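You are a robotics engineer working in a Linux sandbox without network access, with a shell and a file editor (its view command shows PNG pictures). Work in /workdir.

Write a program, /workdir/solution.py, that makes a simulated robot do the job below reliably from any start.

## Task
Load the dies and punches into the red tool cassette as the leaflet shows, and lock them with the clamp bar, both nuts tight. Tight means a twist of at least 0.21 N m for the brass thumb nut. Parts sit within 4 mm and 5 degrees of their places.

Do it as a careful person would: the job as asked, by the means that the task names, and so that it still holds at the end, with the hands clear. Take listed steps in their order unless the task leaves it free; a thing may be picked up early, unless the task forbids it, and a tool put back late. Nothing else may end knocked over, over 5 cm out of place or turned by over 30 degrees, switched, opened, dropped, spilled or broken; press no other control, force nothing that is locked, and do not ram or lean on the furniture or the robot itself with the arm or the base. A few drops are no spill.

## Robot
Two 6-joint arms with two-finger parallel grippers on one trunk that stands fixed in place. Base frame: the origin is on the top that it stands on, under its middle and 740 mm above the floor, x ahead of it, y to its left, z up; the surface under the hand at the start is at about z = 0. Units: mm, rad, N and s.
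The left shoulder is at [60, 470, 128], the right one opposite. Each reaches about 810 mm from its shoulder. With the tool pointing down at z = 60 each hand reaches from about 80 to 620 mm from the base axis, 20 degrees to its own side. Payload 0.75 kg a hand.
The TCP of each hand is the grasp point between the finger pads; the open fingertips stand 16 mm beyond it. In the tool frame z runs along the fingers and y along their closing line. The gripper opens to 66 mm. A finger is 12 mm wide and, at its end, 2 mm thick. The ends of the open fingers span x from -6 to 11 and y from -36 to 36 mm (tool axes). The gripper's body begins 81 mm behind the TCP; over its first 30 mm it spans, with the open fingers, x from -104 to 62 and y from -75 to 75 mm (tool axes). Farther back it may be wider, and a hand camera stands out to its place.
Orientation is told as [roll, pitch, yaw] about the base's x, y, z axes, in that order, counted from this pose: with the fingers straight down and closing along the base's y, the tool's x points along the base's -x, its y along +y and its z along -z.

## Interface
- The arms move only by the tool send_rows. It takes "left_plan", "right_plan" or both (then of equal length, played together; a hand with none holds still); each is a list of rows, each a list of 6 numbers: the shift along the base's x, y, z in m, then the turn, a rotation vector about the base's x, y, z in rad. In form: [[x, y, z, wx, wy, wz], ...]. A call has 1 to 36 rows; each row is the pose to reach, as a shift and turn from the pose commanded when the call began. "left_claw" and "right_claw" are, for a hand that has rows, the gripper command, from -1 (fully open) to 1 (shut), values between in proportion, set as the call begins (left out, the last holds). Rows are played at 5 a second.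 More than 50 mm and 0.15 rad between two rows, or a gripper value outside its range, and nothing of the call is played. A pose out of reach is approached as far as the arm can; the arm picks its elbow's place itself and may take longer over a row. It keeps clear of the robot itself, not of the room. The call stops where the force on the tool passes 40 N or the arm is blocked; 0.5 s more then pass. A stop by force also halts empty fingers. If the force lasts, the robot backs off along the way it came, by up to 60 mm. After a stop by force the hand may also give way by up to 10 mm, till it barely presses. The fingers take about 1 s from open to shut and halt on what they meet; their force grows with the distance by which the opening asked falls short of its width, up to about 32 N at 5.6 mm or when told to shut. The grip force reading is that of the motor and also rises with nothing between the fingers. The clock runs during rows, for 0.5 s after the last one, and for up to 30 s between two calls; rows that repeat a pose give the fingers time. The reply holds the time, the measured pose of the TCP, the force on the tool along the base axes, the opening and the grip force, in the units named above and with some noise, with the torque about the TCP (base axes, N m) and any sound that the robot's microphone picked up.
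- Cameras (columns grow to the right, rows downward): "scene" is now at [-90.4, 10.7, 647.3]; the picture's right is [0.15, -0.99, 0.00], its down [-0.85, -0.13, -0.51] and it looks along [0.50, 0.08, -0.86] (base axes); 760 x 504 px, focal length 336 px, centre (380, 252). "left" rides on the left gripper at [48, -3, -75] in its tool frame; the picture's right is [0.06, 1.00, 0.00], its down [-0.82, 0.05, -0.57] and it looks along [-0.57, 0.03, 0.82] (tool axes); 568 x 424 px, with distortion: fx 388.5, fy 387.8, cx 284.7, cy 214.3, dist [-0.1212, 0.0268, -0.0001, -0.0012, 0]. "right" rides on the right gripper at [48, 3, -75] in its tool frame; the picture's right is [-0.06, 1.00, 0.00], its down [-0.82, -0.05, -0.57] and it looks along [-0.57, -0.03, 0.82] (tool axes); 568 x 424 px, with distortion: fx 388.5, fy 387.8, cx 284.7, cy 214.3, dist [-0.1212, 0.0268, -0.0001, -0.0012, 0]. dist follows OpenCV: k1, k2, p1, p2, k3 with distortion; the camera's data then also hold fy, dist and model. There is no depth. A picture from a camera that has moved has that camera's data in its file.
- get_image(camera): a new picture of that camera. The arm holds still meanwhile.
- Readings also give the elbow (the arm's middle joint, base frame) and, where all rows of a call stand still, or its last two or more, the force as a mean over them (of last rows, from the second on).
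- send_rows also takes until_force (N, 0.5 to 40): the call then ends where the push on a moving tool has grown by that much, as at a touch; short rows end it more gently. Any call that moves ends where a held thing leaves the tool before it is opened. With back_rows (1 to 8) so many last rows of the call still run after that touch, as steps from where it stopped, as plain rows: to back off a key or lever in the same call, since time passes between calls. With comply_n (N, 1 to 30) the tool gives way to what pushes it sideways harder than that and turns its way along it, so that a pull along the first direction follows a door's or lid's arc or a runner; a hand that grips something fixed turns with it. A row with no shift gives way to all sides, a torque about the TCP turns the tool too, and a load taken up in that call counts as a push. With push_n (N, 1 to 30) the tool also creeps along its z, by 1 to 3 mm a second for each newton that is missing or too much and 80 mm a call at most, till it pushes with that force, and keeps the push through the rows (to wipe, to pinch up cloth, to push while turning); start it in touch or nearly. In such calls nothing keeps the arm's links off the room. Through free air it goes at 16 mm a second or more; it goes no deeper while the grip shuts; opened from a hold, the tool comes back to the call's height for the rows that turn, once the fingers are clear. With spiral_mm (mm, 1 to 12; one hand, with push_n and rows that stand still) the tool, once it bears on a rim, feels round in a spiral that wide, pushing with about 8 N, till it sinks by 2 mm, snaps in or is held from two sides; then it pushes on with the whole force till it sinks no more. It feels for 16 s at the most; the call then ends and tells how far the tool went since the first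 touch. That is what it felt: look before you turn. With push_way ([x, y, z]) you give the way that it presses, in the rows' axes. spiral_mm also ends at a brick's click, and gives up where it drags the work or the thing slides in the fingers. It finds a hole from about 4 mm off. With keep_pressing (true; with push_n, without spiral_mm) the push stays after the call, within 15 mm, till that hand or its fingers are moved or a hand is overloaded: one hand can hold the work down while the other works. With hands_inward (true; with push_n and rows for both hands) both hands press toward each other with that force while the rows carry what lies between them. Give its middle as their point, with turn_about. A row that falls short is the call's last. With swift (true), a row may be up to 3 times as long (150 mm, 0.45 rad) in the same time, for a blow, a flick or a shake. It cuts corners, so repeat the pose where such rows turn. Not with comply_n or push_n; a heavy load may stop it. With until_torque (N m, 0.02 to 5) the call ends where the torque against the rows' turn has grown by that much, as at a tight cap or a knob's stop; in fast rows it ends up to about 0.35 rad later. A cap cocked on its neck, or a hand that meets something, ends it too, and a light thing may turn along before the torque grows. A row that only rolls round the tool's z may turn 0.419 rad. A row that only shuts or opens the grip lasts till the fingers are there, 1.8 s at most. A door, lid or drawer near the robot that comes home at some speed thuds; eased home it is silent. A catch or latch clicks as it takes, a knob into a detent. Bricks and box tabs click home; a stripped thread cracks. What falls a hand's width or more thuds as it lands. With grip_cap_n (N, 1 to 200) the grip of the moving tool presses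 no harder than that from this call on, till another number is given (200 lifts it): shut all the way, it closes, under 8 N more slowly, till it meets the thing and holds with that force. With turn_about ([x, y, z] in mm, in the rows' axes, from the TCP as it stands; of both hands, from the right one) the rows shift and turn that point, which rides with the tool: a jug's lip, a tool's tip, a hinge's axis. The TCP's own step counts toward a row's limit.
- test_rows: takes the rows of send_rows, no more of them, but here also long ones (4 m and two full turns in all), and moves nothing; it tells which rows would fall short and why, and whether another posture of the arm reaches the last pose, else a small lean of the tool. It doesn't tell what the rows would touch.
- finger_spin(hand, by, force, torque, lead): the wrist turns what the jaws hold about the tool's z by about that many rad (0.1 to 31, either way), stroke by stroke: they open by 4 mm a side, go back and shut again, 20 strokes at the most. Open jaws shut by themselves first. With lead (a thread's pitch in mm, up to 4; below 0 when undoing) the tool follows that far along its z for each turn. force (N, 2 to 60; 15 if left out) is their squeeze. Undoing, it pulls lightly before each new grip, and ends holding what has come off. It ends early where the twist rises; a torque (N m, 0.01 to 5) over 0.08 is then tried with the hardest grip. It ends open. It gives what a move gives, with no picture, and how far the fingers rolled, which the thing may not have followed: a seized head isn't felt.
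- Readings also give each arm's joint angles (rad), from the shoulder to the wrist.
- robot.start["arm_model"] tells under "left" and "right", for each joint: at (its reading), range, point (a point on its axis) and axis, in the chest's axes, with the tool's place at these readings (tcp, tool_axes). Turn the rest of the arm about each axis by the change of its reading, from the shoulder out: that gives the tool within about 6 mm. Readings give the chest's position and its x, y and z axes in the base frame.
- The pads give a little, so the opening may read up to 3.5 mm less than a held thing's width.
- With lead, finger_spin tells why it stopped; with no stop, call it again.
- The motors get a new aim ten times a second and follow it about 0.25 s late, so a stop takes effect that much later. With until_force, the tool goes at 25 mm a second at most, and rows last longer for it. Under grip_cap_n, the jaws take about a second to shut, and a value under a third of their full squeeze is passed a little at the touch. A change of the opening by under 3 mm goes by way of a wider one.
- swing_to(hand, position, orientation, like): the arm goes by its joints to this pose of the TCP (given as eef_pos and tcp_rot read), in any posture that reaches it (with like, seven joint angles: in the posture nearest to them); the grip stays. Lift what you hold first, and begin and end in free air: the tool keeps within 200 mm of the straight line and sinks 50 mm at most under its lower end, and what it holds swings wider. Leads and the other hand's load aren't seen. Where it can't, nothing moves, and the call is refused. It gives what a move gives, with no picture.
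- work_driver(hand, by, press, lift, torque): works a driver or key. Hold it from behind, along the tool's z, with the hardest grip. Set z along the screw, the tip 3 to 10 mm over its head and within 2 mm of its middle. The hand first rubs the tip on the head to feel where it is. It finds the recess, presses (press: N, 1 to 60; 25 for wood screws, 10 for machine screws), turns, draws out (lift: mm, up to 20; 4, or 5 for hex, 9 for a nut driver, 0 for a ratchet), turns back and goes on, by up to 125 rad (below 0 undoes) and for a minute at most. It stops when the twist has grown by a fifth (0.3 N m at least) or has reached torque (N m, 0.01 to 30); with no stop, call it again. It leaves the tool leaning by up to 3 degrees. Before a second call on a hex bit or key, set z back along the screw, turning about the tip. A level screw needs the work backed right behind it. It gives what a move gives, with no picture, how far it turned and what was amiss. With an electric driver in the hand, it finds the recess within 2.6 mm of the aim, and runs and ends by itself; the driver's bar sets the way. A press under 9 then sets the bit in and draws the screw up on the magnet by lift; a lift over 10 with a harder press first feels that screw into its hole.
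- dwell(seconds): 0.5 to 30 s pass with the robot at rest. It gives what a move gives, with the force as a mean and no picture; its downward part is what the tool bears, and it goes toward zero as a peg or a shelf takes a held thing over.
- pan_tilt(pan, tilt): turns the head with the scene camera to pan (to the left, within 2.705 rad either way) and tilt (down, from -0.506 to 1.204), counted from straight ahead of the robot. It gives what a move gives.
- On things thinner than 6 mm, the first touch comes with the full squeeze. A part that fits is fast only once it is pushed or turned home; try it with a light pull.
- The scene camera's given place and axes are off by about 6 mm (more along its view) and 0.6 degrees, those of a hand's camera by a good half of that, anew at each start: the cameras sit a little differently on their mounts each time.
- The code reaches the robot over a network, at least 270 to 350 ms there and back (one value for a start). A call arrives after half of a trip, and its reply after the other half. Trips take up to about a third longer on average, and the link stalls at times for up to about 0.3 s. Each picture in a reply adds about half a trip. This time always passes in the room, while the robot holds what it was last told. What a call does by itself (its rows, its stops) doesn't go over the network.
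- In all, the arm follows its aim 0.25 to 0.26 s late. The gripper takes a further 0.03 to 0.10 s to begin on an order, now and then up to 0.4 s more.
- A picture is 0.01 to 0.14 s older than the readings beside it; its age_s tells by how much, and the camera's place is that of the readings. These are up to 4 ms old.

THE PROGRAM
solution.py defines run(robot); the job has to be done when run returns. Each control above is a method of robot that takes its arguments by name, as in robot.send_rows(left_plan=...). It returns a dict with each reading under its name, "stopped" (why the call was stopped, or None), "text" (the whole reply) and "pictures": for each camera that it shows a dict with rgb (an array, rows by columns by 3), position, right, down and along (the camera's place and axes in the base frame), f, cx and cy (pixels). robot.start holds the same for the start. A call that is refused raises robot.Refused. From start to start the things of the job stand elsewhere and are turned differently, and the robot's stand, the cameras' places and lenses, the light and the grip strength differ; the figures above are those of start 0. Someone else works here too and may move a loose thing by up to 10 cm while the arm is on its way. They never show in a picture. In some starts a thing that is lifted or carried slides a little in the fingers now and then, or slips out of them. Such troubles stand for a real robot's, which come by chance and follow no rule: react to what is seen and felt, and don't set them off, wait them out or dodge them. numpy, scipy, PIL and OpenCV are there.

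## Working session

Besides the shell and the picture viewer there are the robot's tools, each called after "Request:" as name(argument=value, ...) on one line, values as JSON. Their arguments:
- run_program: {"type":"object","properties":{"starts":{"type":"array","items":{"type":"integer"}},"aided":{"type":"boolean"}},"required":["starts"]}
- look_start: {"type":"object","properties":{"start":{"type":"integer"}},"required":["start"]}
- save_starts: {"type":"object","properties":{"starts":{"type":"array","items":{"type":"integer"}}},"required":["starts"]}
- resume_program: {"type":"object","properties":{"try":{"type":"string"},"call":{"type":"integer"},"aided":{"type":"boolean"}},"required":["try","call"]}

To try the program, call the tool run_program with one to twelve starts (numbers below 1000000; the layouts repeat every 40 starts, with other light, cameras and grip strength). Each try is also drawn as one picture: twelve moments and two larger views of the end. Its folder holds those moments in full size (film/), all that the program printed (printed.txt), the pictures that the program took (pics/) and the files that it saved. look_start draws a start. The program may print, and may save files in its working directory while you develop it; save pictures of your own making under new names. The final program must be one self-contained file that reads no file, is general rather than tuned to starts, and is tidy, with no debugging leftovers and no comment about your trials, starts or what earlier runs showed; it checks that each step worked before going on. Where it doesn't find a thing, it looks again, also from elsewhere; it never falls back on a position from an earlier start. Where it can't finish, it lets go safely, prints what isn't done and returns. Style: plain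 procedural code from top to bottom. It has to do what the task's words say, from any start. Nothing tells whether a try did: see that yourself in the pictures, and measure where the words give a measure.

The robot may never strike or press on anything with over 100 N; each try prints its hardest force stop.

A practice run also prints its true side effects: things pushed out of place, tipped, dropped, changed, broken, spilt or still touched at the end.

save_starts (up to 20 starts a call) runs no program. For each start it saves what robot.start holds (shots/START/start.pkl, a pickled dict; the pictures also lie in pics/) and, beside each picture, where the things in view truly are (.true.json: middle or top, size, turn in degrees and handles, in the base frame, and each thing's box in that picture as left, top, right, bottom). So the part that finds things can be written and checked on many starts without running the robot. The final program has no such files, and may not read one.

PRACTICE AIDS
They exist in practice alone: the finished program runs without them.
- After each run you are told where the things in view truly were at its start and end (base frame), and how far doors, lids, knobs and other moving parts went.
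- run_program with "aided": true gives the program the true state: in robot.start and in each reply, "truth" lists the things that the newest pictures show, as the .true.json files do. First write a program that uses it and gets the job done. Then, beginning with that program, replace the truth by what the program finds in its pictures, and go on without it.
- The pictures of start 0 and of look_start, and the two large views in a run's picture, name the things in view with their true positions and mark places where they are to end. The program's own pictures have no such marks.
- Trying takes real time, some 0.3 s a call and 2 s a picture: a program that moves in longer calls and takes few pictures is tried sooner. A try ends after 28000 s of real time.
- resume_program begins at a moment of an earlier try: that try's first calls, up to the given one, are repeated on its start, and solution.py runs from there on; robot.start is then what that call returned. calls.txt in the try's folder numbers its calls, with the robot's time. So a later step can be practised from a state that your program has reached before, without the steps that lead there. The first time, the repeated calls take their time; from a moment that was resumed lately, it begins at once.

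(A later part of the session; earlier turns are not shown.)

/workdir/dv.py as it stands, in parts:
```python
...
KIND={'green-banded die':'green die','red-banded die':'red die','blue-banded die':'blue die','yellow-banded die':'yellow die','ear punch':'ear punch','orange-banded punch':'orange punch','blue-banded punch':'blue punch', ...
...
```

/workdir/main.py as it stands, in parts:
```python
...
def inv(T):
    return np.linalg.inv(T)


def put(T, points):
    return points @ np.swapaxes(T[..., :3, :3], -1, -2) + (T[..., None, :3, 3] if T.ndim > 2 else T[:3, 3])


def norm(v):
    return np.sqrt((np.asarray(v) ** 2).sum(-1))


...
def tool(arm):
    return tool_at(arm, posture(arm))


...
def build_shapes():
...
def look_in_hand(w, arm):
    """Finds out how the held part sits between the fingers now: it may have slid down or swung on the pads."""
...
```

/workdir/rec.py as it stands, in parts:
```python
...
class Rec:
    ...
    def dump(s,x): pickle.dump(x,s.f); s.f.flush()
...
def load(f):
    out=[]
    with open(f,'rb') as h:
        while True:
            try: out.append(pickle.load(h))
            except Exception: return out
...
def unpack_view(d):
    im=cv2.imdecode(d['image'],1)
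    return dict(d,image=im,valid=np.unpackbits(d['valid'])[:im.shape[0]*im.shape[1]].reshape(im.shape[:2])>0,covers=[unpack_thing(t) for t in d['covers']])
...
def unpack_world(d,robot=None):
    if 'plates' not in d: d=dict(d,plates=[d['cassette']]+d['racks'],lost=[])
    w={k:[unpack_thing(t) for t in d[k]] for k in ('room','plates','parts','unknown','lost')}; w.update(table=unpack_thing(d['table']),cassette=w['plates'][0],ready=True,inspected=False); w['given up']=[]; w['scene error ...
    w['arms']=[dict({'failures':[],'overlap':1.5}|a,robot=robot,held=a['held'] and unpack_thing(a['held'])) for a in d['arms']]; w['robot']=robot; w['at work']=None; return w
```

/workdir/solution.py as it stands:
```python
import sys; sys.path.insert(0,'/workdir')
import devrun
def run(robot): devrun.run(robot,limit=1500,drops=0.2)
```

```bash
cd /workdir; cat src/s7.py src/s8.py
```

```text
# -------------------------------------------------------------------------------------------- planning

HOVER, MOVE_COST = 55.0, 2.5
PLAYS = (5.0, 2.4)


def holds_on(shape):
    """Where the pads may take a part: a frame between them with y along their line, the width, how far along
    the fingers its origin may lie, and a cost.  The dear ones serve to get a part out of a corner."""
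    lengthwise, upright = turn(Z, np.pi / 2), turn(X, np.pi / 2)
    if shape['family'] == 'nut':
        return ([(shift(z=11.2) @ turn(Z, yaw), 29.7, (9, 12), 0) for yaw in np.arange(4) * np.pi / 4]
                + [(shift(z=8.3) @ upright, 16.7, (9,), 5)])
    if shape['family'] == 'bar':
        return ([(shift(x, 0, 85.6), 15.3, (9, 12), abs(x) / 10) for x in (-10, 0, 10)]
                + [(shift(x, 0, 26) @ lengthwise, 9.8, (9,), 4) for x in (-34, 34)])
    holds = [(shift(z=z) @ lengthwise, shape['length'], (9, 14, 19), 0.3 + abs(z - shape['weight_at'][Z]) / 15)
             for z in (20, 31, 42)]
    holds += [(shift(z=7), 12.9, (12,), 5), (shift(z=18), 35.7, (12,), 4)]
    holds += [(shift(z=z) @ lengthwise, shape['length'], (12,), 5) for z in (7, 52)]
    if shape['family'] == 'die':
        return holds + [(shift(z=36), 26, (9, 13), 0), (shift(z=47), 26, (9, 13), 0.4),
                        (shift(z=29.4) @ upright, 58.8, (7,), 1.5)]
    return holds + [(shift(z=35), 26, (9, 13), 0), (shift(z=63), 13.8, (9, 13), 0.8)]


def grasps_of(shape):
    """Poses of the tool in the part's frame, their widths and their costs."""
    if 'grasps' not in shape:
        finger, found = SHAPES['finger skin'], []
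        for pads, width, depths, cost in holds_on(shape):
            skin = np.concatenate([(finger + [0, width / 2 + 1, 0]) * [1, side, 1] for side in (1, -1)])
            for pitch, roll, depth in product(np.radians(np.arange(-180, 180, 7.5)), (0, np.pi), depths):
                T = pads @ pointing(0, pitch) @ turn(Z, roll) @ shift(-2.5, 0, -depth)
                fingers, hand = (distance_to(shape, put(T, points)).min() for points in (skin, SHAPES['hand skin']))
                if fingers > 0.9 and hand > 8:
                    found.append((T, width, cost + 0.15 * abs(depth - 9) + 0.7 * min(abs(pitch), 1)))
        shape['grasps'] = [np.array(column) for column in zip(*found)]
    return shape['grasps']


def headroom(shape, T, things):
    """How far a part has to be lifted from a pose to be well clear of everything."""
    lifts = np.arange(25, 130, 5.0)
    cramped = part_clearance(shape, shift(z=lifts) @ T, things) < 10
    return lifts[np.argmin(cramped)] if not cramped.all() else 60.0


def lifted(arm, T, lift):
    """Tool poses raised by a lift.  Low down beside the arm's base, they also move away from it a little."""
    x, y = np.moveaxis((T - arm['base'])[..., :2, 3], -1, 0)
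    away = np.where(np.hypot(x, y) < 200, 0.4 * (45 - T[..., Z, 3]).clip(0, 25) / np.hypot(x, y), 0)
    return shift(away * x, away * y, lift) @ T


def stations(arm, T, lift):
    """Postures for tool poses at which a part is taken or left: there, on the way in, and with the part lifted."""
    return joints_for(arm['base'], np.array([T, T @ shift(z=-HOVER / 2), T @ shift(z=-HOVER), lifted(arm, T, lift)]))


def reach_costs(arm, T, lift):
    """What it costs to work at these tool poses as far as joints and table are concerned; infinite if it cannot be.
    Postures like those in which the step has failed cost more."""
    costs = np.full(len(T), np.inf)
    corners = np.array([(62, 0, -70), (-120, 0, -94), (32, 0, -28), (-28, 0, -28), (0, 75, -72), (0, -75, -72)])
    near = norm((T @ [0, 0, -200, 1] - arm['base'][:, 3])) < 600
    rows = np.flatnonzero(near & (T[:, Z, Z] < -0.2) & (put(T, corners)[..., Z].min(1) > 8))
    q = stations(arm, T[rows], lift[rows])
    margin = np.minimum(joint_margin(arm, q[[0, 3]]), joint_margin(dict(arm, held=None), q[[1, 2]])).min(0)
    possible = (margin > -0.04) & (np.abs(q - q[0]).max((0, 2)) < 0.9)
    strain = 4 * (0.25 - margin).clip(0) + 80 * (0.03 - margin).clip(0)
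    costs[rows] = np.where(possible, strain + 0.4 * (1 + T[rows, Z, Z]), np.inf)
    for failure in arm['failures']:
        costs[rows] += 1.5 * (np.abs(q - failure).max(-1).min(0) < 0.3)
    return costs


def gap_costs(arm, T, lift, width, things):
    """What it costs to work at these tool poses as far as other things are concerned, for each of the plays."""
    q, costs = stations(arm, T, lift), np.full((len(PLAYS), len(T)), np.inf)
    for i, play in enumerate(PLAYS):
        rows = np.flatnonzero(costs.min(0) > i)
        if len(rows):
            where = arm, q[:, rows].reshape(-1, 6), np.tile(np.minimum(width[rows] + 2 * play, WIDE), len(q))
            gaps = arm_clearance(*where, things).reshape(len(q), -1).min(0)
            base_gaps = base_clearance(*where).reshape(len(q), -1).min(0)
            squeeze = 0.3 * (5 - gaps).clip(0) + 3 * (1 - gaps).clip(0) + 0.4 * (8 - base_gaps).clip(0)
            costs[i, rows] = np.where(gaps > -arm['overlap'], i + squeeze, np.inf)
    return costs


def free_poses(w, part, toward, count=8):
    """Poses in which a part can rest on the table at a few open spots, and a cost for each."""
    shape, things, spots = part['shape'], things_about(w, part), []
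    grid = np.array([(x, y, 30.0) for x in range(60, 560, 20) for y in range(-460, 470, 20)])
    grid = grid[on_table(w, grid, 60)]
    room = clearance(grid[:, None], np.array([60.0]), things, False) + 60
    costs = (norm(grid - centre_of(part)) + norm(grid - toward)) / 600 + (80 - room).clip(0) / 25
    costs[room < 38] = np.inf
    while len(spots) < count and np.isfinite(costs).any():
        spots.append((grid[costs.argmin()], costs.min()))
        costs[norm(grid - spots[-1][0]) < 110] = np.inf
    rests = shape['rests'] + [rest @ turn(Z, np.pi) for rest in shape['rests'] if abs(rest[Z, Z]) < 0.9 and not shape.get('ear')]
    turns = np.concatenate([turn(Z, np.arange(12) * np.pi / 6) @ rest for rest in rests])
    turns = shift(*(-put(turns, shape['centre'][None])[:, 0, :2]).T, -put(turns, shape['corners'])[..., Z].min(1)) @ turns
    poses = np.concatenate([shift(*spot[:2]) @ turns for spot, _ in spots] + [turns[:0]])
    costs = np.repeat([cost - spots[0][1] for _, cost in spots], len(turns))
    clear = part_clearance(shape, poses, things, False) > 12
    return poses[clear], costs[clear]


def cheapest_chains(costs, fees, tolls, ends):
    """For moves that pass a part from pose to pose: the least cost from the ends to each pose, and to having
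    it in each grasp of each arm.  `costs` is indexed by pose, arm and grasp."""
    standing = np.where(ends, 0, np.inf)
    for _ in range(4):
        carried = (costs + (standing + tolls)[:, None, None]).min(0) + fees
        standing = np.minimum(standing, (costs + carried).min((1, 2)))
    return standing, carried


def first_move(w, part, goals, stops, tolls, fees):
    """The first of the cheapest moves that bring a part to one of the goals, by way of stops on the table.
    Clearances are worked out only for the moves that come into question."""
    shape, things = part['shape'], things_about(w, part)
    grasps, widths, _ = grasps_of(shape)
    poses, tolls = np.r_[part['T'][None], goals, stops], np.r_[np.zeros(1 + len(goals)), tolls]
    index = np.arange(len(poses))
    lifts = np.r_[headroom(shape, part['T'], things), [headroom(shape, goals[0], things)] * len(goals), [30] * len(stops)]
    costs = np.array([[reach_costs(dict(arm, held=part), T @ grasps, np.full(len(grasps), lift)) for arm in w['arms']]
                      for T, lift in zip(poses, lifts)], np.float32)
    open_question = np.isfinite(costs)
    for _ in range(150):
        behind, taken = cheapest_chains(costs, fees, tolls, index == 0)
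        ahead, left = cheapest_chains(costs, fees, tolls, (index > 0) & (index <= len(goals)))
        if not np.isfinite(ahead[0]):
            break
        through = costs + tolls[:, None, None] + np.minimum(behind[:, None, None] + left, ahead[:, None, None] + taken)
        through[~open_question] = np.inf
        if through.min() < ahead[0] + 1e-3:
            chosen = np.argsort(through, None)[:min(150, np.isfinite(through).sum())]
            for a, arm in enumerate(w['arms']):
                p, _, g = (i[chosen // len(grasps) % 2 == a] for i in np.unravel_index(chosen, costs.shape))
                if len(p):
                    costs[p, a, g] += gap_costs(arm, poses[p] @ grasps[g], lifts[p], widths[g], things).min(0)
            open_question.flat[chosen] = False
            continue
        a, g = np.unravel_index((costs[0] + left).argmin(), left.shape)
        p = 1 + (costs[:, a, g] + ahead + tolls)[1:].argmin()
        play = PLAYS[gap_costs(w['arms'][a], poses[0] @ grasps[[g]], lifts[:1], widths[[g]], things).argmin()]
        opening = min(widths[g] + 2 * play, WIDE)
        arm, rest = dict(w['arms'][a], opening=opening, held=None), dict(w, parts=without(w['parts'], part))
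        start, end = (stations(arm, poses[i] @ grasps[g], lifts[i]) for i in (0, p))
        if not plan_way(w, arm, home_of(arm), start[2]):
            costs[0, a, g] = np.inf
        elif not plan_way(rest, dict(arm, opening=widths[g], held=dict(part, grip=inv(grasps[g]))), start[3], end[3]):
            costs[p, a, g] = np.inf
        else:
            return dict(cost=ahead[0], arm=w['arms'][a], grasp=grasps[g], width=widths[g], opening=opening,
                        goal=poses[p], last=p <= len(goals))
    return dict(cost=np.inf)


def fees_for(w, part, variety):
    """The cost of a move by each arm with each grasp.  With `variety`, other grasps than the best come up."""
    costs = grasps_of(part['shape'])[2]
    return MOVE_COST + costs + variety * w['random'].random((2, len(costs)))


def plan_move(w, part, goal, variety):
    """The next move of a part toward a goal, if there is one."""
    goals, fees = goal @ twins(part['shape']), fees_for(w, part, variety)
    move = first_move(w, part, goals, goals[:0], [], fees)
    if move['cost'] > 2 * MOVE_COST + 0.5:
        move = first_move(w, part, goals, *free_poses(w, part, goal[:3, 3]), fees)
    return move if np.isfinite(move['cost']) else None


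def plan_away(w, part, spot):
    """The move that takes a part to an open place on the table away from a spot, if there is one."""
    poses = free_poses(w, part, centre_of(part))[0]
    poses = poses[norm(poses[:, :3, 3] - spot) > 170]
    move = first_move(w, part, poses, poses[:0], [], fees_for(w, part, 0)) if len(poses) else {}
    return dict(move, last=False) if 'arm' in move else None
# -------------------------------------------------------------------------------------------- handling

NEARBY = np.array([2.5, 2.5, 0.6, 0.01, 0.01, 0.05])
SLID_DOWN, IN_HAND = np.array([0.25, 1.5, 4, 0.015, 0.12, 0.015]), np.array([4, 1.5, 4, 0.015, 0.12, 0.015])
NUDGES = [(0, 0), (0, 0), (0.8, 0), (-0.8, 0), (0, 0.8), (0, -0.8), (1.3, 0.5), (-1.3, -0.5)]
DOWN = np.array([0, 0, -1])


def holds(arm):
    return -5 < arm['opening'] - arm['held']['width'] < 3


def pick(w, part, move):
    """Looks at the part from close by, takes it and lifts it."""
    arm, name = move['arm'], part['kind']
    take_over(w, arm)
    grip(arm, move['opening'])
    travel(w, arm, joints_for(arm['base'], part['T'] @ move['grasp'] @ shift(z=-HOVER)))
    seen = fit(part, [hand_view(w, arm)], screens(w, part), NEARBY, CLOSE_UP)
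    forget(w, part)
    if not convincing(seen):
        raise Setback('the %s is not where it was' % name)
    goal, lift = seen['T'] @ move['grasp'], headroom(seen['shape'], seen['T'], things_about(w))
    if not feel_along(arm, goal @ shift(z=[-39, -26, -13, 0]), goal[:3, Z]):
        raise Setback('the fingers meet something on the way to the ' + name)
    settle(arm, goal, 1.2)
    grip(arm, 0)
    along_pads = change(np.eye(4), inv(tool(arm)) @ goal) * [1, 0, 1, 0, 1, 0]
    arm['held'] = dict(seen, grip=twist(along_pads) @ inv(move['grasp']), width=move['width'])
    if not holds(arm):
        raise Setback('the fingers do not hold the ' + name)
    glide(arm, lifted(arm, tool(arm), lift), 5, learn=False)


def look_in_hand(w, arm):
    """Finds out how the held part sits between the fingers now: it may have slid down or swung on the pads."""
    view, held, T = hand_view(w, arm), arm['held'], tool(arm)
    if not holds(arm):
        raise Setback('the %s has slipped out' % held['kind'])
    level = np.cross(T[:3, Y], DOWN) / norm(np.cross(T[:3, Y], DOWN))
    pads = frame(np.c_[level, T[:3, Y], np.cross(level, T[:3, Y])], put(T, np.array([2.5, 0, 9])))

    def best_fit(spread, *slides):
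        guesses = [pads @ shift(x, 0, z) @ turn(Y, a) @ inv(pads) @ T @ held['grip'] for x, z, a in product(*slides)]
        return max((fit(dict(held, T=guess), [view], screens(w), spread, CLOSE_UP, pads) for guess in guesses), key=score_of)

    best = best_fit(SLID_DOWN if held['kind'] == 'clamp bar' else IN_HAND, [0], [0, 5], [-0.12, 0, 0.12])
    for slides in (([-5, 0, 5], [-4, 2, 8], [-0.15, 0, 0.15]), ([-10, -4, 4, 10], [0, 7, 14, 21], np.arange(-2, 3) / 4)):
        loose = best_fit(IN_HAND, *slides)
        best = loose if clearly_better(loose, best) else best
        if convincing(best):
            held['grip'] = inv(T) @ best['T']
            return True
    return False


def lower(arm, entry, goal, height):
    """Lowers the held part from a height over the entry pose, slides it to the goal and seats it there."""
    hold = inv(arm['held']['grip'])
    heights = np.linspace(height, 2.5, int(height / 9) + 2)[1:]
    if not feel_along(arm, shift(z=heights) @ entry @ hold, DOWN):
        return False
    push = (goal - entry)[:3, 3]
    if push.any():
        push = push / norm(push)
        glide(arm, shift(*2.5 * (push - DOWN)) @ goal @ hold, 2, learn=False)
    for depth in (1.5, 3.5):
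        glide(arm, shift(*push + depth * DOWN) @ goal @ hold, 2, learn=False)
        if miss(arm, goal @ hold)[Z] < 2:
            return True
    return False


def lose_hold(w, arm):
    held, arm['held'] = arm['held'], None
    w['lost'].insert(0, dict(held, T=tool(arm) @ held['grip']))


def let_go(w, arm):
    """Lets the part bear its own weight, opens and draws back."""
    width = arm['held']['width']
    lose_hold(w, arm)
    follow(arm, posture(arm)[None], learn=False)
    grip(arm, width + 8)
    glide(arm, tool(arm) @ shift(z=-HOVER), 7)


def set_down(w, arm, entry, goal, exact):
    """Carries the held part over the entry pose and puts it down at the goal; then looks where it stands."""
    held = arm['held']
    top = height = headroom(held['shape'], entry, things_about(w))
    travel(w, arm, joints_for(arm['base'], shift(z=height) @ entry @ inv(held['grip'])))
    for nudge in NUDGES if exact else NUDGES[:2]:
        height = min(top, miss(arm, entry @ inv(held['grip']))[Z] + 14)
        if miss(arm, entry @ inv(held['grip']))[Z] < top - 6:
            glide(arm, shift(z=height) @ entry @ inv(held['grip']), 4)
        if not look_in_hand(w, arm) and exact:
            raise Setback('the %s is not to be made out in the hand' % held['kind'])
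        if lower(arm, entry @ shift(*nudge), goal @ shift(*nudge), height):
            break
    else:
        if exact:
            raise Setback('the %s does not go in' % held['kind'])
    let_go(w, arm)
    view, others = hand_view(w, arm), screens(w)
    part = fit(new_thing(held['kind'], goal), [view], others, NEARBY * [1, 1, 0.5, 0.5, 0.5, 0.5], CLOSE_UP)
    part = or_askew(part, [view], others, CLOSE_UP)
    if convincing(part):
        remember(w, part)


def put_aside(w, arm):
    """Puts the held part down on an open spot of the table."""
    held = arm['held']
    part = dict(held, T=tool(arm) @ held['grip'])
    poses, costs = free_poses(w, part, part['T'][:3, 3])
    T, lift = poses @ inv(held['grip']), np.full(len(poses), 30.0)
    costs = costs + reach_costs(arm, T, lift) + MOVE_COST * (poses[:, Z, Z] < 0.9)
    for i in np.argsort(costs)[:min(60, np.isfinite(costs).sum())]:
        if (np.isfinite(gap_costs(arm, T[[i]], lift[[i]], np.array([held['width']]), things_about(w)).min())
                and plan_way(w, arm, posture(arm), stations(arm, T[i], 30)[3])):
            return set_down(w, arm, poses[i], poses[i], False)
    feel_along(arm, shift(z=-np.arange(8, 400, 8.0)) @ tool(arm), DOWN)
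    let_go(w, arm)


def back_off(arm):
    """Gets a low hand up: back along the fingers if it is empty, else straight up, else up and in or out."""
    T = tool(arm)
    inward = (arm['base'] - T)[:3, 3] * [1, 1, 0] / norm((arm['base'] - T)[:2, 3])
    rise = (170 if arm['held'] else 140) - T[Z, 3]
    goals = [] if arm['held'] else [T @ shift(z=-min(rise, HOVER))]
    for share, lean in product((1, 0.5, 0.25), (0, 0.3, -0.4)):
        goals.append(shift(*rise * share * (inward * lean - DOWN)) @ T)
    for goal in goals if rise > 5 else []:
        path = np.r_[[posture(arm)], line(arm, T, goal, 8)]
        gaps = base_clearance(arm, path, arm['opening'])
        if passable(arm, path) and gaps.min() > min(gaps[0], 4) - 1:
            return glide(arm, goal, 8, learn=False)


def recover(w):
    """After a setback: gets the hand into free air and empty."""
    arm = w['at work']
    arm['failures'].append(posture(arm))
    swing(arm, posture(arm))
    if arm['held']:
        grip(arm, 0)
        if not holds(arm):
            lose_hold(w, arm)
    if not arm['held']:
        grip(arm, min(max(arm['opening'] + 6, 20), WIDE))
    back_off(arm)
    if arm['held']:
        put_aside(w, arm)


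# ------------------------------------------------------------------------------------------------ nuts

SPIN, SNUG_READING, TIGHT_READING = 2.6, 0.27, 0.37


def over_stud(arm, stud, height, spin=None):
    """Postures with the fingers straight down along a stud, closing across the cassette unless a spin is given."""
    q = joints_for(arm['base'], stud @ shift(z=height) @ pointing(np.pi / 2, 0))
    q[..., 5] = (q[..., 5] + np.pi / 2) % np.pi - np.pi / 2 if spin is None else spin
    return q


def take_nut(arm, stud, height, spin):
    """From above the stud, takes the nut so that the hand pushes it to no side."""
    swing(arm, over_stud(arm, stud, 100, spin))
    follow(arm, over_stud(arm, stud, np.array([90, 82, 76, 73]), spin))
    if not feel_along(arm, tool_at(arm, over_stud(arm, stud, np.array([height]), spin)), DOWN):
        raise Setback('the fingers meet something on the way to the nut')
    settle(arm, tool_at(arm, over_stud(arm, stud, height, spin)))
    grip(arm, 0)
    if not 25 < arm['opening'] < 33:
        raise Setback('the fingers do not hold the nut')
    arm['way'] = np.eye(6)[5]
    follow(arm, posture(arm)[None], learn=False)


def leave_nut(arm, stud):
    grip(arm, 39)
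    follow(arm, over_stud(arm, stud, np.array([72, 80, 90, 100]), posture(arm)[5]), learn=False)


def run_down(arm, stud, left, gently):
    """Turns the nut by one long stroke from a shallow grip; returns how far the wrist got."""
    take_nut(arm, stud, max(NUT_SEAT + left + 20, 66), -SPIN)
    angles = np.linspace(0, 2 * SPIN, 37 if gently else 17)[1:]
    with suppress(Setback):
        send(arm, arm['sent'] + np.outer(angles, np.eye(6)[5]), **({'until_torque': 0.25} if gently else {}))
    turned = posture(arm)[5] + SPIN
    leave_nut(arm, stud)
    return turned


def tighten(arm, stud, height):
    """Turns the nut in short steps from a deep grip; returns the greatest twist that the wrist felt."""
    take_nut(arm, stud, height, over_stud(arm, stud, height)[5] - 0.25)
    twists = [0]
    while len(twists) < 5 and max(twists) < TIGHT_READING:
        send(arm, arm['sent'] + np.outer([0.06, 0.12, 0.12], np.eye(6)[5]))
        twists.append(abs(arm['twist']))
    leave_nut(arm, stud)
    return max(twists)


def screw_down(w, nut, stud):
    """Runs a nut down its stud stroke by stroke, till it is seen on its seat and was felt to be tight twice,
    or more often if its height leaves a doubt."""
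    def ease(arm):
        margin = joint_margin(arm, over_stud(arm, stud, np.array([57, 100]))).min()
        return min(margin, 0.3) - norm(arm['base'][:3, 3] - stud[:3, 3]) / 5000

    arm = max(w['arms'], key=ease)
    take_over(w, arm)
    grip(arm, 39)
    travel(w, arm, over_stud(arm, stud, 100))
    twists, turned = [0], 0
    for stroke in range(18):
        seen = fit(nut, [hand_view(w, arm)], screens(w, nut), np.array([0.5, 0.5, 2.4, 0.003, 0.003, 0.005]), CLOSE_UP)
        if not convincing(seen) or norm((seen['T'] - stud)[:2, 3]) > 3:
            forget(w, nut)
            raise Setback('the nut is not on its stud')
        nut.update(seen)
        left, stopped = nut['T'][Z, 3] - NUT_SEAT, False
        if sum(twist >= TIGHT_READING for twist in twists) >= max(2, left / 0.6):
            return
        if twists[-1] < SNUG_READING:
            angle = run_down(arm, stud, left, left < 2 or turned > 30)
            turned, stopped = turned + angle, angle < 2 * SPIN - 0.3 and left < 3
        if twists[-1] >= SNUG_READING or stopped or left < 0.8 or turned > 38:
            twists.append(tighten(arm, stud, 58 + stroke % 3))
    raise Setback('the nut does not come tight')
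```

```bash
cd /workdir; cat src/s9.py; cat devrun.py; cat ed.py; cat st.py; cat tplan.py
```

```text
# --------------------------------------------------------------------------------------------- the job

def place(kind, x, y, z, heading=1):
    """A place in the cassette's frame; parts in a slot are pushed home along their heading, where an ear points too."""
    return dict(kind=kind, T=shift(x, y, z) @ turn(Z, heading * np.pi / 2), tight=False, tries=0)


def leaflet():
    far = [('ear punch', 50, 1), ('ear punch', -50, -1), ('orange punch', 12.5, 1), ('blue punch', -17.5, 1)]
    near = [('green die', 50), ('red die', 20), ('blue die', -15), ('yellow die', -55)]
    return ([place(kind, SLOT_X, y, SEAT, heading) for kind, y, heading in far]
            + [place(kind, -SLOT_X, y, SEAT) for kind, y in near] + [place('clamp bar', 0, 0, BAR_SEAT)]
            + [place('nut', 0, y, NUT_ON_STUD) for y in (STUD_Y, -STUD_Y)])


def occupant(w, place):
    """The part that sits in a place as it should.  Studs, or a full slot, leave it no room to be a little off,
    so that there a wider margin is allowed for the measuring."""
    family, T = SHAPES[place['kind']]['family'], w['cassette']['T'] @ place['T']
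    lowest, highest = (NUT_SEAT - NUT_ON_STUD - 2.5, 2.5) if family == 'nut' else (-3, 3.5)
    in_line = sum(norm(put(inv(T), part['T'][:3, 3])[1:]) < 4 for part in w['parts'])
    margin = 6 if family in ('bar', 'nut') or in_line == 4 else 3.3
    for part in w['parts']:
        if part['kind'] == place['kind']:
            offs = inv(T) @ part['T'] @ twins(part['shape'])
            off = offs[offs[:, X, X].argmax()]
            aligned = off[Z, Z] > np.cos(0.06) and (family == 'nut' or off[X, X] > np.cos(0.06))
            if aligned and norm(off[:2, 3]) < margin and lowest < off[Z, 3] < highest:
                return part
    return None


def way_in(w, place):
    """The pose over which a part comes down and the pose at which it ends: in a slot, flush with what is ahead."""
    T = w['cassette']['T'] @ place['T']
    if SHAPES[place['kind']]['family'] not in ('die', 'punch'):
        return T, T
    middle, half = put(inv(T), w['cassette']['T'][:3, 3])[X], SHAPES[place['kind']]['length'] / 2
    ahead, behind = middle + SLOT_END - half, middle - SLOT_END + half
    for part in filter(None, (occupant(w, other) for other in w['places'] if other is not place)):
        x, y, _ = put(inv(T), part['T'][:3, 3])
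        if abs(y) < 5 and x > 0:
            ahead = min(ahead, x - part['shape']['length'] / 2 - half)
        elif abs(y) < 5:
            behind = max(behind, x + part['shape']['length'] / 2 + half)
    if ahead - behind < 8:
        return [T @ shift(x=(ahead + behind) / 2)] * 2
    return T @ shift(x=ahead - 4), T @ shift(x=ahead)


def moves_for(w, place, goal):
    """Parts with a move that would help to fill a place, or None: the bar off a slot that it covers, else a
    suitable part toward the goal, or a loose neighbour out of its way."""
    settled = [occupant(w, other) for other in w['places']]
    loose = [part for part in w['parts'] if not any(part is other for other in settled)]
    for part in filter(None, settled):
        if part['kind'] == 'clamp bar' and place['kind'] != 'nut':
            yield part, plan_away(w, part, centre_of(part))
            return
    side = w['cassette']['T'][:3, Y] * place['T'][Y, 3]
    suitable = [part for part in loose if part['kind'] == place['kind']]
    suitable.sort(key=lambda part: (not on_cassette(w, part), -centre_of(part) @ side))
    for part in suitable:
        yield part, plan_move(w, part, goal, min(0.5 * place['tries'], 3))
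    for part in suitable:
        for other in sorted(without(loose, part), key=lambda other: norm(centre_of(other) - centre_of(part)))[:3]:
            if plan_move(dict(w, parts=without(w['parts'], other)), part, goal, 0):
                yield other, plan_away(w, other, centre_of(part))
    if suitable:
        forget(w, suitable[0])


def fill(w, place):
    """Makes the next move toward filling a place."""
    entry, goal = way_in(w, place)
    park_both(w)
    for part, move in moves_for(w, place, goal):
        if move:
            pick(w, part, move)
            over = entry @ inv(goal) @ move['goal'] if move['last'] else move['goal']
            return set_down(w, move['arm'], over, move['goal'], move['last'])
    raise Setback('the %s is not found, or there is no way to bring it to its place' % place['kind'])


def undone(w):
    if not w['ready']:
        return w['places']
    return [place for place in w['places'] if not occupant(w, place) or place['kind'] == 'nut' and not place['tight']]


def next_place(w):
    """The first step that is left and that no nut has locked in, unless it has failed too often."""
    locked = any(place['kind'] == 'nut' and occupant(w, place) for place in w['places'])
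    left = [place for place in undone(w) if place['kind'] == 'nut' or not locked]
    return left[0] if left and left[0]['tries'] < 10 else None


def work(w, doubtful):
    """Takes the leaflet's steps in order, each time starting from what is seen.  The cassette is inspected
    when in doubt, before the bar goes on and at the end."""
    while True:
        look_over(w, next_place(w) and next_place(w)['kind'])
        place = next_place(w)
        if doubtful or not w['inspected'] and (place is None or place['kind'] == 'clamp bar'):
            inspect(w)
            doubtful, w['inspected'] = False, True
            continue
        if place is None:
            return
        w['inspected'] = False
        for arm in w['arms']:
            arm.update(overlap=min(1.5 + place['tries'] / 2, 5), failures=arm['failures'] if place['tries'] else [])
        try:
            if occupant(w, place):
                screw_down(w, occupant(w, place), w['cassette']['T'] @ shift(*place['T'][:2, 3]))
                place['tight'] = True
            else:
                place['tight'] = False
                fill(w, place)
        finally:
            place['tries'] += 1


def get_ready(w):
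    """Parks the arms, finds cassette, racks and room, and calibrates arms and cameras."""
    for arm in w['arms']:
        w['at work'] = arm
        if w['plates']:
            park(w, arm)
        else:
            with suppress(Setback):
                y = 0.7 * tool(arm)[Y, 3] + 0.3 * HOME[Y] * arm['side']
                glide(arm, shift(HOME[X], y, HOME[Z]) @ pointing(0, 0), 40, learn=False)
            swing(arm, home_of(arm))
    for pan, tilt in ((0, 1.05), (0.3, 0.95), (-0.3, 0.95)):
        w['robot'].pan_tilt(pan=pan, tilt=tilt)
        scene = scene_view(w)
        cassettes = find_plates(scene, 'cassette')
        if cassettes:
            break
    else:
        raise Setback('the cassette is not to be seen')
    w.update(cassette=cassettes[0], plates=cassettes[:1] + find_plates(scene, 'rack')[:2])
    find_room(w, scene)
    calibrate(w, scene)
    find_room(w, scene)
    w['ready'] = True


def new_world(robot):
    return {'robot': robot, 'arms': [new_arm(robot, 'left', 1), new_arm(robot, 'right', -1)], 'at work': None,
            'ready': False, 'scene error': np.eye(4), 'room': [], 'plates': [], 'parts': [], 'lost': [], 'given up': [],
            'unknown': [new_thing('unseen', np.eye(4))], 'places': leaflet(), 'inspected': False,
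            'random': np.random.default_rng(0)}


def carry_out(w):
    """Works till all is done or nothing more can be done, and takes up the work again after each setback."""
    for setbacks in range(30):
        try:
            if setbacks:
                recover(w)
            if not w['ready']:
                get_ready(w)
            return work(w, setbacks > 0)
        except Exception as trouble:
            print('Setback:', trouble)


def leave(w):
    """Puts down what a hand may still hold and parks the arms."""
    for attempt in range(3):
        with suppress(Exception):
            if attempt or w['at work']['held']:
                recover(w)
            return park_both(w)


def report(w):
    for place in undone(w):
        print('Not done:', place['kind'])
    if not undone(w):
        print('All parts are in the cassette and both nuts are tight.')


def run(robot):
    build_shapes()
    w = new_world(robot)
    carry_out(w)
    leave(w)
    report(w)
"""dev wrapper: logs, snapshots, resume"""
import sys,os,time,pickle,traceback,resource
import numpy as np
import main,rec
from main import *
from dv import desc
def snapshot(w):
    if 'table' not in w: return None
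    d=rec.pack_world(w); d.update({k:w[k] for k in ('places','given up','inspected')}); d['at']=w['at work'] and w['at work']['name']; return d
def restore(d,robot):
    w=rec.unpack_world(d,robot); w.update({k:d[k] for k in ('places','given up','inspected')}); w['random']=np.random.default_rng(0)
    w['at work']=next((a for a in w['arms'] if a['name']==d['at']),None); return w
def hook(R,out,snaps=None,views=None):
    def log(*a): print('%4d %5.0f'%(R.n,R.clock),*a,file=out,flush=True)
    def wrap(name,fn):
        keep=getattr(main,name); setattr(main,name,lambda *a,**k:fn(keep,*a,**k))
    def snap(tag,w):
        if snaps: pickle.dump((R.n,tag,snapshot(w)),snaps); snaps.flush()
    def truth(): return [(t['name'][:12],t['centre'],t['yaw'],t.get('tilt')) for t in (R.truth or [])]
    def inspect_(f,w):
        snap('inspect',w); f(w); log('inspect'); [log('   ',desc(dict(p,T=inv(w['cassette']['T'])@p['T'])),'at',(inv(w['cassette']['T'])@p['T'])[:3,3]) for p in w['parts'] if on_cassette(w,p)]
    def ready_(f,w):
        f(w); log('READY cassette',w['cassette']['T'][:2,3],'yaw %.2f'%np.degrees(np.arctan2(*w['cassette']['T'][[1,0],0])),'plates',len(w['plates']),'room',[t['kind'] for t in w['room']][3:])
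    def tighten_(f,*a):
        r=f(*a); log('  tighten %.2f'%r); return r
    def look_over_(f,w,needed=None):
        snap('look_over',w); n=[p['kind'] for p in w['parts']]; f(w,needed); log('look_over: had',len(n),'now',len(w['parts']),'unknown',[centre_of(t)[:2] for t in w['unknown']]); snap('looked',w)
    def still(f,w,p,s):
        r=f(w,p,s)
        if not r: log('  gone?',desc(p))
        return r
    def recognise_(f,w,spot,vs):
        if views: pickle.dump((R.n,'recognise',snapshot(w),[rec.pack_view(v) for v in vs],spot),views); views.flush()
        t=time.process_time(); r=f(w,spot,vs); log('  spot',spot[:2],len(vs),r and desc(r),'cpu %.0f'%(time.process_time()-t)); return r
    def hand_view_(f,w,arm):
        v=f(w,arm); who=sys._getframe(2).f_code.co_name
        if views and who in ('pick','look_in_hand','set_down','screw_down','look_at'): pickle.dump((R.n,who,snapshot(w),[rec.pack_view(v)],arm['name']),views); views.flush()
        return v
    def plan_(f,w,part,goal,var):
        t=time.process_time(); m=f(w,part,goal,var)
        log('PLAN',desc(part)[:62],m and '%s cost %.1f theta %.0f width %.1f open %.1f last %s -> %s'%(m['arm']['name'],m['cost'],np.degrees(np.arccos(-m['grasp'][2,2])),m['width'],m['opening'],m['last'],desc(new_thing(part['kind'],m['goal']))[13:]),'cpu %.0f'%(time.process_time()-t)); return m
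    def fit_(f,thing,*a,**k):
        r=f(thing,*a,**k); who=sys._getframe(2).f_code.co_name
        if who in ('pick','set_down','screw_down'): log('  fit',who,desc(r),'moved',change(thing['T'],r['T'])*[1,1,1,57.3,57.3,57.3])
        return r
    def askew_(f,thing,*a):
        r=f(thing,*a)
        if r is not thing: log('  askew',desc(r))
        return r
    def inhand_(f,w,arm):
        g=arm['held']['grip']; t=time.process_time(); r=f(w,arm); P=shift(z=9); log('  in hand',r,'open',arm['opening'],'slid',change(P,arm['held']['grip']@inv(g)@P)*[1,1,1,57.3,57.3,57.3],'cpu %.0f'%(time.process_time()-t)); return r
    def feel_(f,arm,aims,way):
        ms=[]; keep=main.glide
        def g(a,aim,*r,**k): keep(a,aim,*r,**k); ms.append('%.1f,%.1f,%.1f'%tuple(miss(a,aim)))
        main.glide=g
        try: r=f(arm,aims,way)
        finally: main.glide=keep
        log('  feel',r,' '.join(ms[-7:])); return r
    def lower_(f,arm,entry,goal,h):
        r=f(arm,entry,goal,h); log('  lower from %.0f'%h,r,'miss',miss(arm,goal@inv(arm['held']['grip'])),'rot',change(goal,tool(arm)@arm['held']['grip'])[3:]*57.3); return r
    def leave_(f,arm,stud):
        log('  nut: z %.1f spin %.2f lag %.0f twist %.2f open %.1f'%(tool(arm)[2,3],posture(arm)[5],1000*(arm['sent']-arm['read'])[5],arm['twist'],arm['opening']),[t for t in truth() if 'brass' in t[0] and t[1][2]>30]); f(arm,stud)
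    def recover_(f,w): snap('recover',w); log('RECOVER',w['at work']['name'],w['at work']['held'] and w['at work']['held']['kind'],tool(w['at work'])[:3,3]); f(w)
    def send_(f,arm,c,**k):
        try: return f(arm,c,**k)
        except Setback as e: log('  STOP',e,sys._getframe(2).f_code.co_name,sys._getframe(3).f_code.co_name,tool(arm)[:3,3]); raise
    for n,fn in dict(look_over=look_over_,still_there=still,recognise=recognise_,hand_view=hand_view_,plan_move=plan_,fit=fit_,or_askew=askew_,look_in_hand=inhand_,feel_along=feel_,lower=lower_,leave_nut=leave_,recover=recover_,inspect=inspect_,get_ready=ready_,tighten=tighten_,send=send_).items(): wrap(n,fn)
    said=[]
    def print_(*a):
        log('PRINT',*a); said.append(a)
        if sum(s[0]==a[0] for s in said)<=(3 if a[0]=='Setback:' else 1): print(R.n,*[str(x)[:60] for x in a])
        e=sys.exc_info()[1]
        if e is not None and not isinstance(e,Setback):
            log(traceback.format_exc())
            if not isinstance(e,R.Refused): raise KeyboardInterrupt('bug')
    main.print=print_
    return log
def dropper(R,log,p):
    keep=main.follow; r=np.random.default_rng(int(abs(R.start['left_eef_pos'][0])*100)); done=[]
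    def follow_(arm,path,learn=True):
        who=sys._getframe(1).f_code.co_name,sys._getframe(2).f_code.co_name
        if arm['held'] and who==('travel','set_down') and done.count(arm['held']['kind'])<STOCK.count(arm['held']['kind']) and r.random()<(1 if arm['held']['kind']=='clamp bar' else p):
            done.append(arm['held']['kind']); k=r.integers(len(path)*(2 if arm['held']['kind']=='clamp bar' else 3)//3)+1; keep(arm,path[:k],learn); grip(arm,arm['opening']+5); R.dwell(seconds=1.0)
            log('TESTDROP',arm['held']['kind'],tool(arm)[:3,3]); raise Setback('test drop')
        return keep(arm,path,learn)
    main.follow=follow_
def run(robot,resume=None,limit=1600,drops=0):
    R=rec.Rec(robot,limit); log=hook(R,open('trace.txt','w'),open('snaps.pk','wb'),open('views.pk','wb')); t0=time.time()
    if drops: dropper(R,log,drops)
    try:
        if not resume: main.run(R)
        else:
            folder,call=resume; build_shapes(); R.n=call
            n,tag,d=[s for s in rec.load('/workdir/runs/%s/snaps.pk'%folder) if s[0]==call][0]; w=restore(d,R)
            if tag=='recover': main.recover(w)
            main.carry_out(w); main.leave(w); main.report(w)
    except BaseException: log(traceback.format_exc()); print(traceback.format_exc(limit=-2))
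    print('calls %d clock %.0f cpu %.0f real %.0f MB %.0f'%(R.n,R.clock,time.process_time(),time.time()-t0,resource.getrusage(0).ru_maxrss/1e3))
def sub(f,a,b,n=1):
    s=open(f).read(); assert s.count(a)>=1,(f,a); open(f,'w').write(s.replace(a,b) if n==0 else s.replace(a,b,n))
def between(f,a,b,new):
    s=open(f).read(); i=s.index(a); j=s.index(b,i) if b else len(s); open(f,'w').write(s[:i]+new+s[j:])
"""dev: short status of runs: python st.py 031"""
import sys,glob,re
for f in sorted(glob.glob('runs/%s_*/trace.txt'%sys.argv[1])):
    L=open(f).read().split('\n'); print(f.split('/')[1],'|'.join(re.sub(r' +\d+ +PRINT (Setback: )?',' ',l).strip()[:70] for l in L if 'PRINT' in l)[:600])
from dv import *
import rec,sys
build_shapes(); W=pickle.load(open('worlds.pk','rb'))
def world(s):
    w=rec.unpack_world(W[s]); w.update({'places':leaflet(),'random':np.random.default_rng(0),'lost at':[]})
    w['room'][0]['berth']=5
    wall=w['room'][4]; y=put(wall['T'],np.array([[0,w['table']['shape']['half'][1],0]]))[0,1]
    wall['T']=shift(y=max(576,round((y-26)/50)*50+26)-y)@wall['T']
    for a in w['arms']: a['read']=home_of(a); a['sent']=a['read']
    for p in w['parts']:
        for _ in range(20):
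            g=lambda T:part_clearance(p['shape'],T,things_about(w,p),False)
            if g(p['T'][None])[0]>0: break
            a=np.arange(8)*np.pi/4; c=shift(np.cos(a),np.sin(a))@p['T']; p['T']=c[g(c).argmax()]
    return w
if __name__=='__main__':
  for s in map(int,sys.argv[1:]):
    w=world(s); out=[]; t0=time.time()
    class Done(Exception): pass
    def pick(w,part,move):
        G=move['grasp']; out.append('%s%s%s%d/%.0f:%.1f'%('' if move['last'] else '*',''.join(x[0] for x in part['kind'].split()),move['arm']['name'][0].upper(),np.degrees(np.arccos(-G[2,2])),move['width'],move['cost'])+('!' if move['opening']<move['width']+9 else '')); part['T']=move['goal']
    main.pick=pick; main.set_down=lambda *a:None
    for pl in w['places']:
        for k in range(5):
            if occupant(w,pl): break
            try: main.fill(w,pl)
            except Setback as e:
                out.append('FAIL(%s)'%pl['kind']); p=w['lost'].pop(0); w['parts'].append(p); out.append(desc(p)); p['T']=way_in(w,pl)[1]; break
        else: out.append('LOOP')
    print(s,'%.0fs'%(time.time()-t0),' '.join(out),flush=True)
```

```bash
cd /workdir; cp main.py solution.py; cat rec.py; cat d2.py; cat dv.py; ls runs | tail -70 | tr '\n' ' '; df -h . | tail -1
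```

```text
"""dev: recording wrapper"""
import pickle,time,copy,numpy as np,cv2
def slim(o):
    if isinstance(o,dict):
        o=dict(o)
        if o.get('pictures'): o['pictures']={k:{a:(b if a!='rgb' else cv2.imencode('.png',b)[1]) for a,b in p.items()} for k,p in o['pictures'].items()}
    return o
def fat(o):
    o=dict(o)
    if o.get('pictures'): o['pictures']={k:{a:(b if a!='rgb' else cv2.imdecode(b,1)) for a,b in p.items()} for k,p in o['pictures'].items()}
    return o
class Rec:
    def __init__(s,robot,limit=1e9):
        s.limit=limit; s.robot=robot; s.start=robot.start; s.Refused=robot.Refused; s.f=open('log.pk','wb'); s.n=0; s.truth=robot.start.get('truth'); s.clock=0
        s.dump(('start',{},slim(robot.start)))
    def dump(s,x): pickle.dump(x,s.f); s.f.flush()
    def __getattr__(s,name):
        def call(**k):
            s.n+=1
            if s.n>s.limit: raise KeyboardInterrupt('dev call limit')
            try: o=getattr(s.robot,name)(**k)
            except s.Refused as e: s.dump((name,k,{'refused':str(e)})); raise
            s.dump((name,k,slim(o))); s.truth=o.get('truth',s.truth); s.clock=o.get('clock',s.clock)
            return o
        return call
def load(f):
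    out=[]
    with open(f,'rb') as h:
        while True:
            try: out.append(pickle.load(h))
            except Exception: return out
class Replay:
    class Refused(Exception): pass
    class End(BaseException): pass
    def __init__(s,L): s.L=L; s.n=0; s.start=fat(L[0][2]); s.truth=s.start.get('truth'); s.clock=0
    def __getattr__(s,name):
        def call(**k):
            s.n+=1
            if s.n>=len(s.L): raise s.End('end of log')
            n,kk,o=s.L[s.n]
            if n!=name: raise s.End('call %d is %s, not %s'%(s.n,n,name))
            if 'refused' in o: raise s.Refused(o['refused'])
            s.truth=o.get('truth',s.truth); s.clock=o.get('clock',s.clock)
            return fat(o)
        return call
def pack_thing(t):
    d={k:v for k,v in t.items() if k!='shape'}
    if t.get('kind') in (None,'wall','block'): d['solids']=t['shape']['solids']
    return d
def pack_view(v):
    d={k:v[k] for k in ('f','c','T')}; d['image']=cv2.imencode('.png',v['image'])[1]; d['valid']=np.packbits(v['valid']); d['covers']=[pack_thing(t) for t in v['covers']]; return d
def unpack_thing(d):
    import main
    return dict(d,shape=main.hull_shape(d['solids']) if 'solids' in d else main.SHAPES[d['kind']])
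def unpack_view(d):
    im=cv2.imdecode(d['image'],1)
    return dict(d,image=im,valid=np.unpackbits(d['valid'])[:im.shape[0]*im.shape[1]].reshape(im.shape[:2])>0,covers=[unpack_thing(t) for t in d['covers']])
def pack_world(w):
    d={k:[pack_thing(t) for t in w[k]] for k in ('room','plates','parts','unknown','lost')}; d.update({k:pack_thing(w[k]) for k in ('table',)}); d['scene error']=w['scene error']
    d['arms']=[{k:(v if k!='held' or v is None else pack_thing(v)) for k,v in a.items() if k!='robot'} for a in w['arms']]; return d
def unpack_world(d,robot=None):
    if 'plates' not in d: d=dict(d,plates=[d['cassette']]+d['racks'],lost=[])
    w={k:[unpack_thing(t) for t in d[k]] for k in ('room','plates','parts','unknown','lost')}; w.update(table=unpack_thing(d['table']),cassette=w['plates'][0],ready=True,inspected=False); w['given up']=[]; w['scene error']=d['scene error']
    w['arms']=[dict({'failures':[],'overlap':1.5}|a,robot=robot,held=a['held'] and unpack_thing(a['held'])) for a in d['arms']]; w['robot']=robot; w['at work']=None; return w
from dv import *
import rec,sys
build_shapes()
ims=[]
for run in sys.argv[1].split(','):
  for n,who,d,vs,a in rec.load('runs/%s/views.pk'%run):
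    if n in map(int,sys.argv[2].split(',')) and who=='look_in_hand':
        w=rec.unpack_world(d); arm=[x for x in w['arms'] if x['name']==a][0]; v=rec.unpack_view(vs[0]); main.hand_view=lambda *a:v
        g=arm['held']['grip'].copy(); T=tool(arm)
        b=fit(dict(arm['held'],T=T@g),[v],[],IN_HAND*.3,CLOSE_UP,T)
        r=main.look_in_hand(w,arm)
        print(n,r,desc(b),change(g,arm['held']['grip'])*[1,1,1,57,57,57])
        ims.append(draw(v,[dict(arm['held'],T=T@arm['held']['grip'])],s=2,box=(130,150,490,460)).resize((600,516)))
sheet(ims[:12],'/tmp/o.png',1250)
"""dev helpers: drawing, truth"""
from main import *
import main,pickle,time
from PIL import Image
from crop import sheet
np.set_printoptions(precision=2,suppress=True,linewidth=180)
def draw(view,things,others=None,s=1,covers=True,box=None,col=(0,255,0)):
    im=(255*(view['image']/255.)**.6).astype(np.uint8)
    if covers and view['covers']:
        m=silhouette(view,view['covers']).astype(np.uint8); im[(m-cv2.erode(m,np.ones((3,3))))>0]=(255,0,255)
    im=cv2.resize(im,None,fx=s,fy=s,interpolation=cv2.INTER_CUBIC)
    for t in things:
        if 'points' not in t['shape']: continue
        w=in_sight(view,t['shape'],inv(view['T'])@t['T'],[o for o in (others or things) if o is not t and 'see_through' not in o['shape']]); k=(w>0)&(t['shape']['clue']<0)
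        uv=(project(view,put(t['T'],t['shape']['points'][k]))+.5)*s-.5; im[pixels(im,uv)]=col
    I=Image.fromarray(im)
    return I.crop([int(v*s) for v in box]) if box is not None else I
def around(view,p,r=60):
    u=project(view,np.array(p,float)); k=r*view['f']/norm(view['T'][:3,3]-p); return (u[0]-k,u[1]-k,u[0]+k,u[1]+k),k
def patch(view,things,p,r=60,size=260):
    b,k=around(view,p,r); s=max(1,int(round(size/2/k))); return draw(view,things,s=min(s,5),box=b).resize((size,size))
KIND={'green-banded die':'green die','red-banded die':'red die','blue-banded die':'blue die','yellow-banded die':'yellow die','ear punch':'ear punch','orange-banded punch':'orange punch','blue-banded punch':'blue punch','clamp bar':'clamp bar','brass thumb nut':'nut'}
def desc(t):
    T=t['T']; return '%-12s c=%s tilt %5.1f yaw %6.1f'%(t['kind'],centre_of(t).round(1),np.degrees(np.arccos(np.clip(T[2,2],-1,1))),np.degrees(np.arctan2(T[1,0],T[0,0])))+(' score %.0f seen %.0f sh %s'%(t['score'],np.ravel(t['seen'])[0],t['shares']) if 'score' in t else '')
def old_views(f,hand,cal=None):
    L=pickle.load(open(f,'rb')); out=[]
    for i,(n,k,o) in enumerate(L):
        if 'clock' in o: last=o
        if n=='get_image' and k['camera']==hand: out.append((last,o))
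    return out
def cal0(a):
    import dev2
    c=dev2.CAL[a['name']]; a['offsets']=np.radians(c[0])*([-1,1,1,-1,1,-1] if a['side']>0 else 1); a['base']=twist(np.array(c[1]))@a['base']; a['mount']=a['mount']@twist(np.array(c[2]))
def outline(im,view,things,col=(255,255,0),s=1):
    im=np.array(im)
    for t in things:
        m=silhouette(view,[t]).astype(np.uint8); m=cv2.resize(m,im.shape[1::-1],interpolation=cv2.INTER_NEAREST); im[(m-cv2.erode(m,np.ones((3,3))))>0]=col
    return Image.fromarray(im)
024_start7 025_start45 025_start52 025_start55 025_start59 026_start45 026_start55 027_start45 027_start55 028_start80 028_start83 028_start85 028_start87 028_start92 028_start99 029_start80 029_start83 030_start80 031_start100 031_start104 031_start106 031_start110 031_start113 031_start114 031_start116 031_start120 031_start84 031_start88 031_start90 031_start93 032_start121 032_start122 032_start126 032_start128 032_start129 032_start131 032_start134 032_start135 032_start136 032_start137 032_start138 032_start144 033_start141 033_start142 033_start143 033_start145 033_start147 033_start148 033_start149 033_start151 033_start152 033_start155 033_start157 033_start158 034_start160 034_start161 034_start162 034_start163 035_start164 035_start165 035_start166 035_start167 035_start168 035_start169 035_start170 035_start171 035_start172 035_start173 035_start174 035_start175 /dev/vda        252G   13G   70G  15% /
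```

```bash
cd /workdir; cat > thand_make.py <<'E'
from dv import *
import rec,glob,os
build_shapes(); out=[]
for f in sorted(glob.glob('runs/03[1235]_*/views.pk')):
    run=f.split('/')[1]; L=rec.load('runs/%s/log.pk'%run)
    for e in rec.load(f):
        if e[1]!='look_in_hand': continue
        n,who,d,vs,a=e
        held=[x for x in d['arms'] if x['name']==a][0]['held']
        tr=L[n][2].get('truth') or []
        c=[t for t in tr if KIND.get(t['name'])==held['kind']]
        cas=[t for t in (L[0][2].get('truth') or []) if 'cassette' in t['name']]
        out.append((run,n,d,vs,a,c,cas))
    del L
pickle.dump(out,open('hand.pk','wb')); print(len(out)); print(out[0][5],out[0][6])
E
python thand_make.py; grep -c "lower from.*False" runs/03[1235]_*/trace.txt | grep -v ":0"; grep -h "lower from" runs/03[1235]_*/trace.txt | wc -l
```

```text
752
[{'name': 'ear punch', 'centre': [323.0, 82.0, 70.0], 'size': [52.0, 36.0, 80.0], 'yaw': 90.0, 'tilt': 1, 'foot_top_z': [30.0, 111.0]}, {'name': 'ear punch', 'centre': [483.0, -286.0, 40.0], 'size': [52.0, 36.0, 80.0], 'yaw': 132.0, 'tilt': 0, 'foot_top_z': [0.0, 81.0]}] []
runs/031_start100/trace.txt:1
runs/031_start110/trace.txt:1
runs/032_start121/trace.txt:3
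runs/032_start122/trace.txt:1
runs/032_start134/trace.txt:2
runs/032_start136/trace.txt:1
runs/033_start142/trace.txt:1
runs/033_start143/trace.txt:1
runs/033_start148/trace.txt:1
runs/033_start149/trace.txt:3
runs/033_start151/trace.txt:2
runs/033_start155/trace.txt:64
runs/033_start157/trace.txt:2
runs/035_start164/trace.txt:3
runs/035_start165/trace.txt:8
runs/035_start167/trace.txt:1
runs/035_start168/trace.txt:1
runs/035_start171/trace.txt:3
runs/035_start174/trace.txt:8
runs/035_start175/trace.txt:1
751
```

```bash
cd /workdir; cat > thand.py <<'E'
from dv import *
import rec,sys
from multiprocessing import Pool
build_shapes(); H=pickle.load(open('hand.pk','rb'))
def one(i):
    run,n,d,vs,a,c,cas=H[i]
    w=rec.unpack_world(d); arm=[x for x in w['arms'] if x['name']==a][0]; v=rec.unpack_view(vs[0]); main.hand_view=lambda *a:v
    held=arm['held']; T=tool(arm); g=held['grip'].copy()
    if not c or held['kind'] in ('nut','clamp bar'): return None
    t=min(c,key=lambda t:norm(np.array(t['centre'])-put(T@g,held['shape']['centre'])))
    try: r=main.look_in_hand(w,arm)
    except Setback: return None
    P0,P=T@g,T@held['grip']
    eye=put(inv(P),v['T'][:3,3])-held['shape']['centre']
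    tilt=lambda P:np.degrees(np.arccos(P[2,2]))
    return dict(run=run,n=n,kind=held['kind'],width=held['width'],r=r,view=np.degrees(np.arccos(eye[2]/norm(eye))),t0=tilt(P0),t1=tilt(P),tt=t.get('tilt'),
       theta=np.degrees(np.arccos(-inv(g)[2,2])),dc=np.array(t['centre'])-put(P,held['shape']['centre']),dc0=np.array(t['centre'])-put(P0,held['shape']['centre']))
if __name__=='__main__':
    cv2.setNumThreads(1)
    with Pool(2) as p: R=[r for r in p.map(one,range(len(H)),8) if r]
    pickle.dump(R,open(sys.argv[1],'wb'))
E
export OMP_NUM_THREADS=1 OPENBLAS_NUM_THREADS=1; time python thand.py /tmp/h0.pk
```

```text
real	2m52.585s
user	5m37.553s
sys	0m1.559s
```

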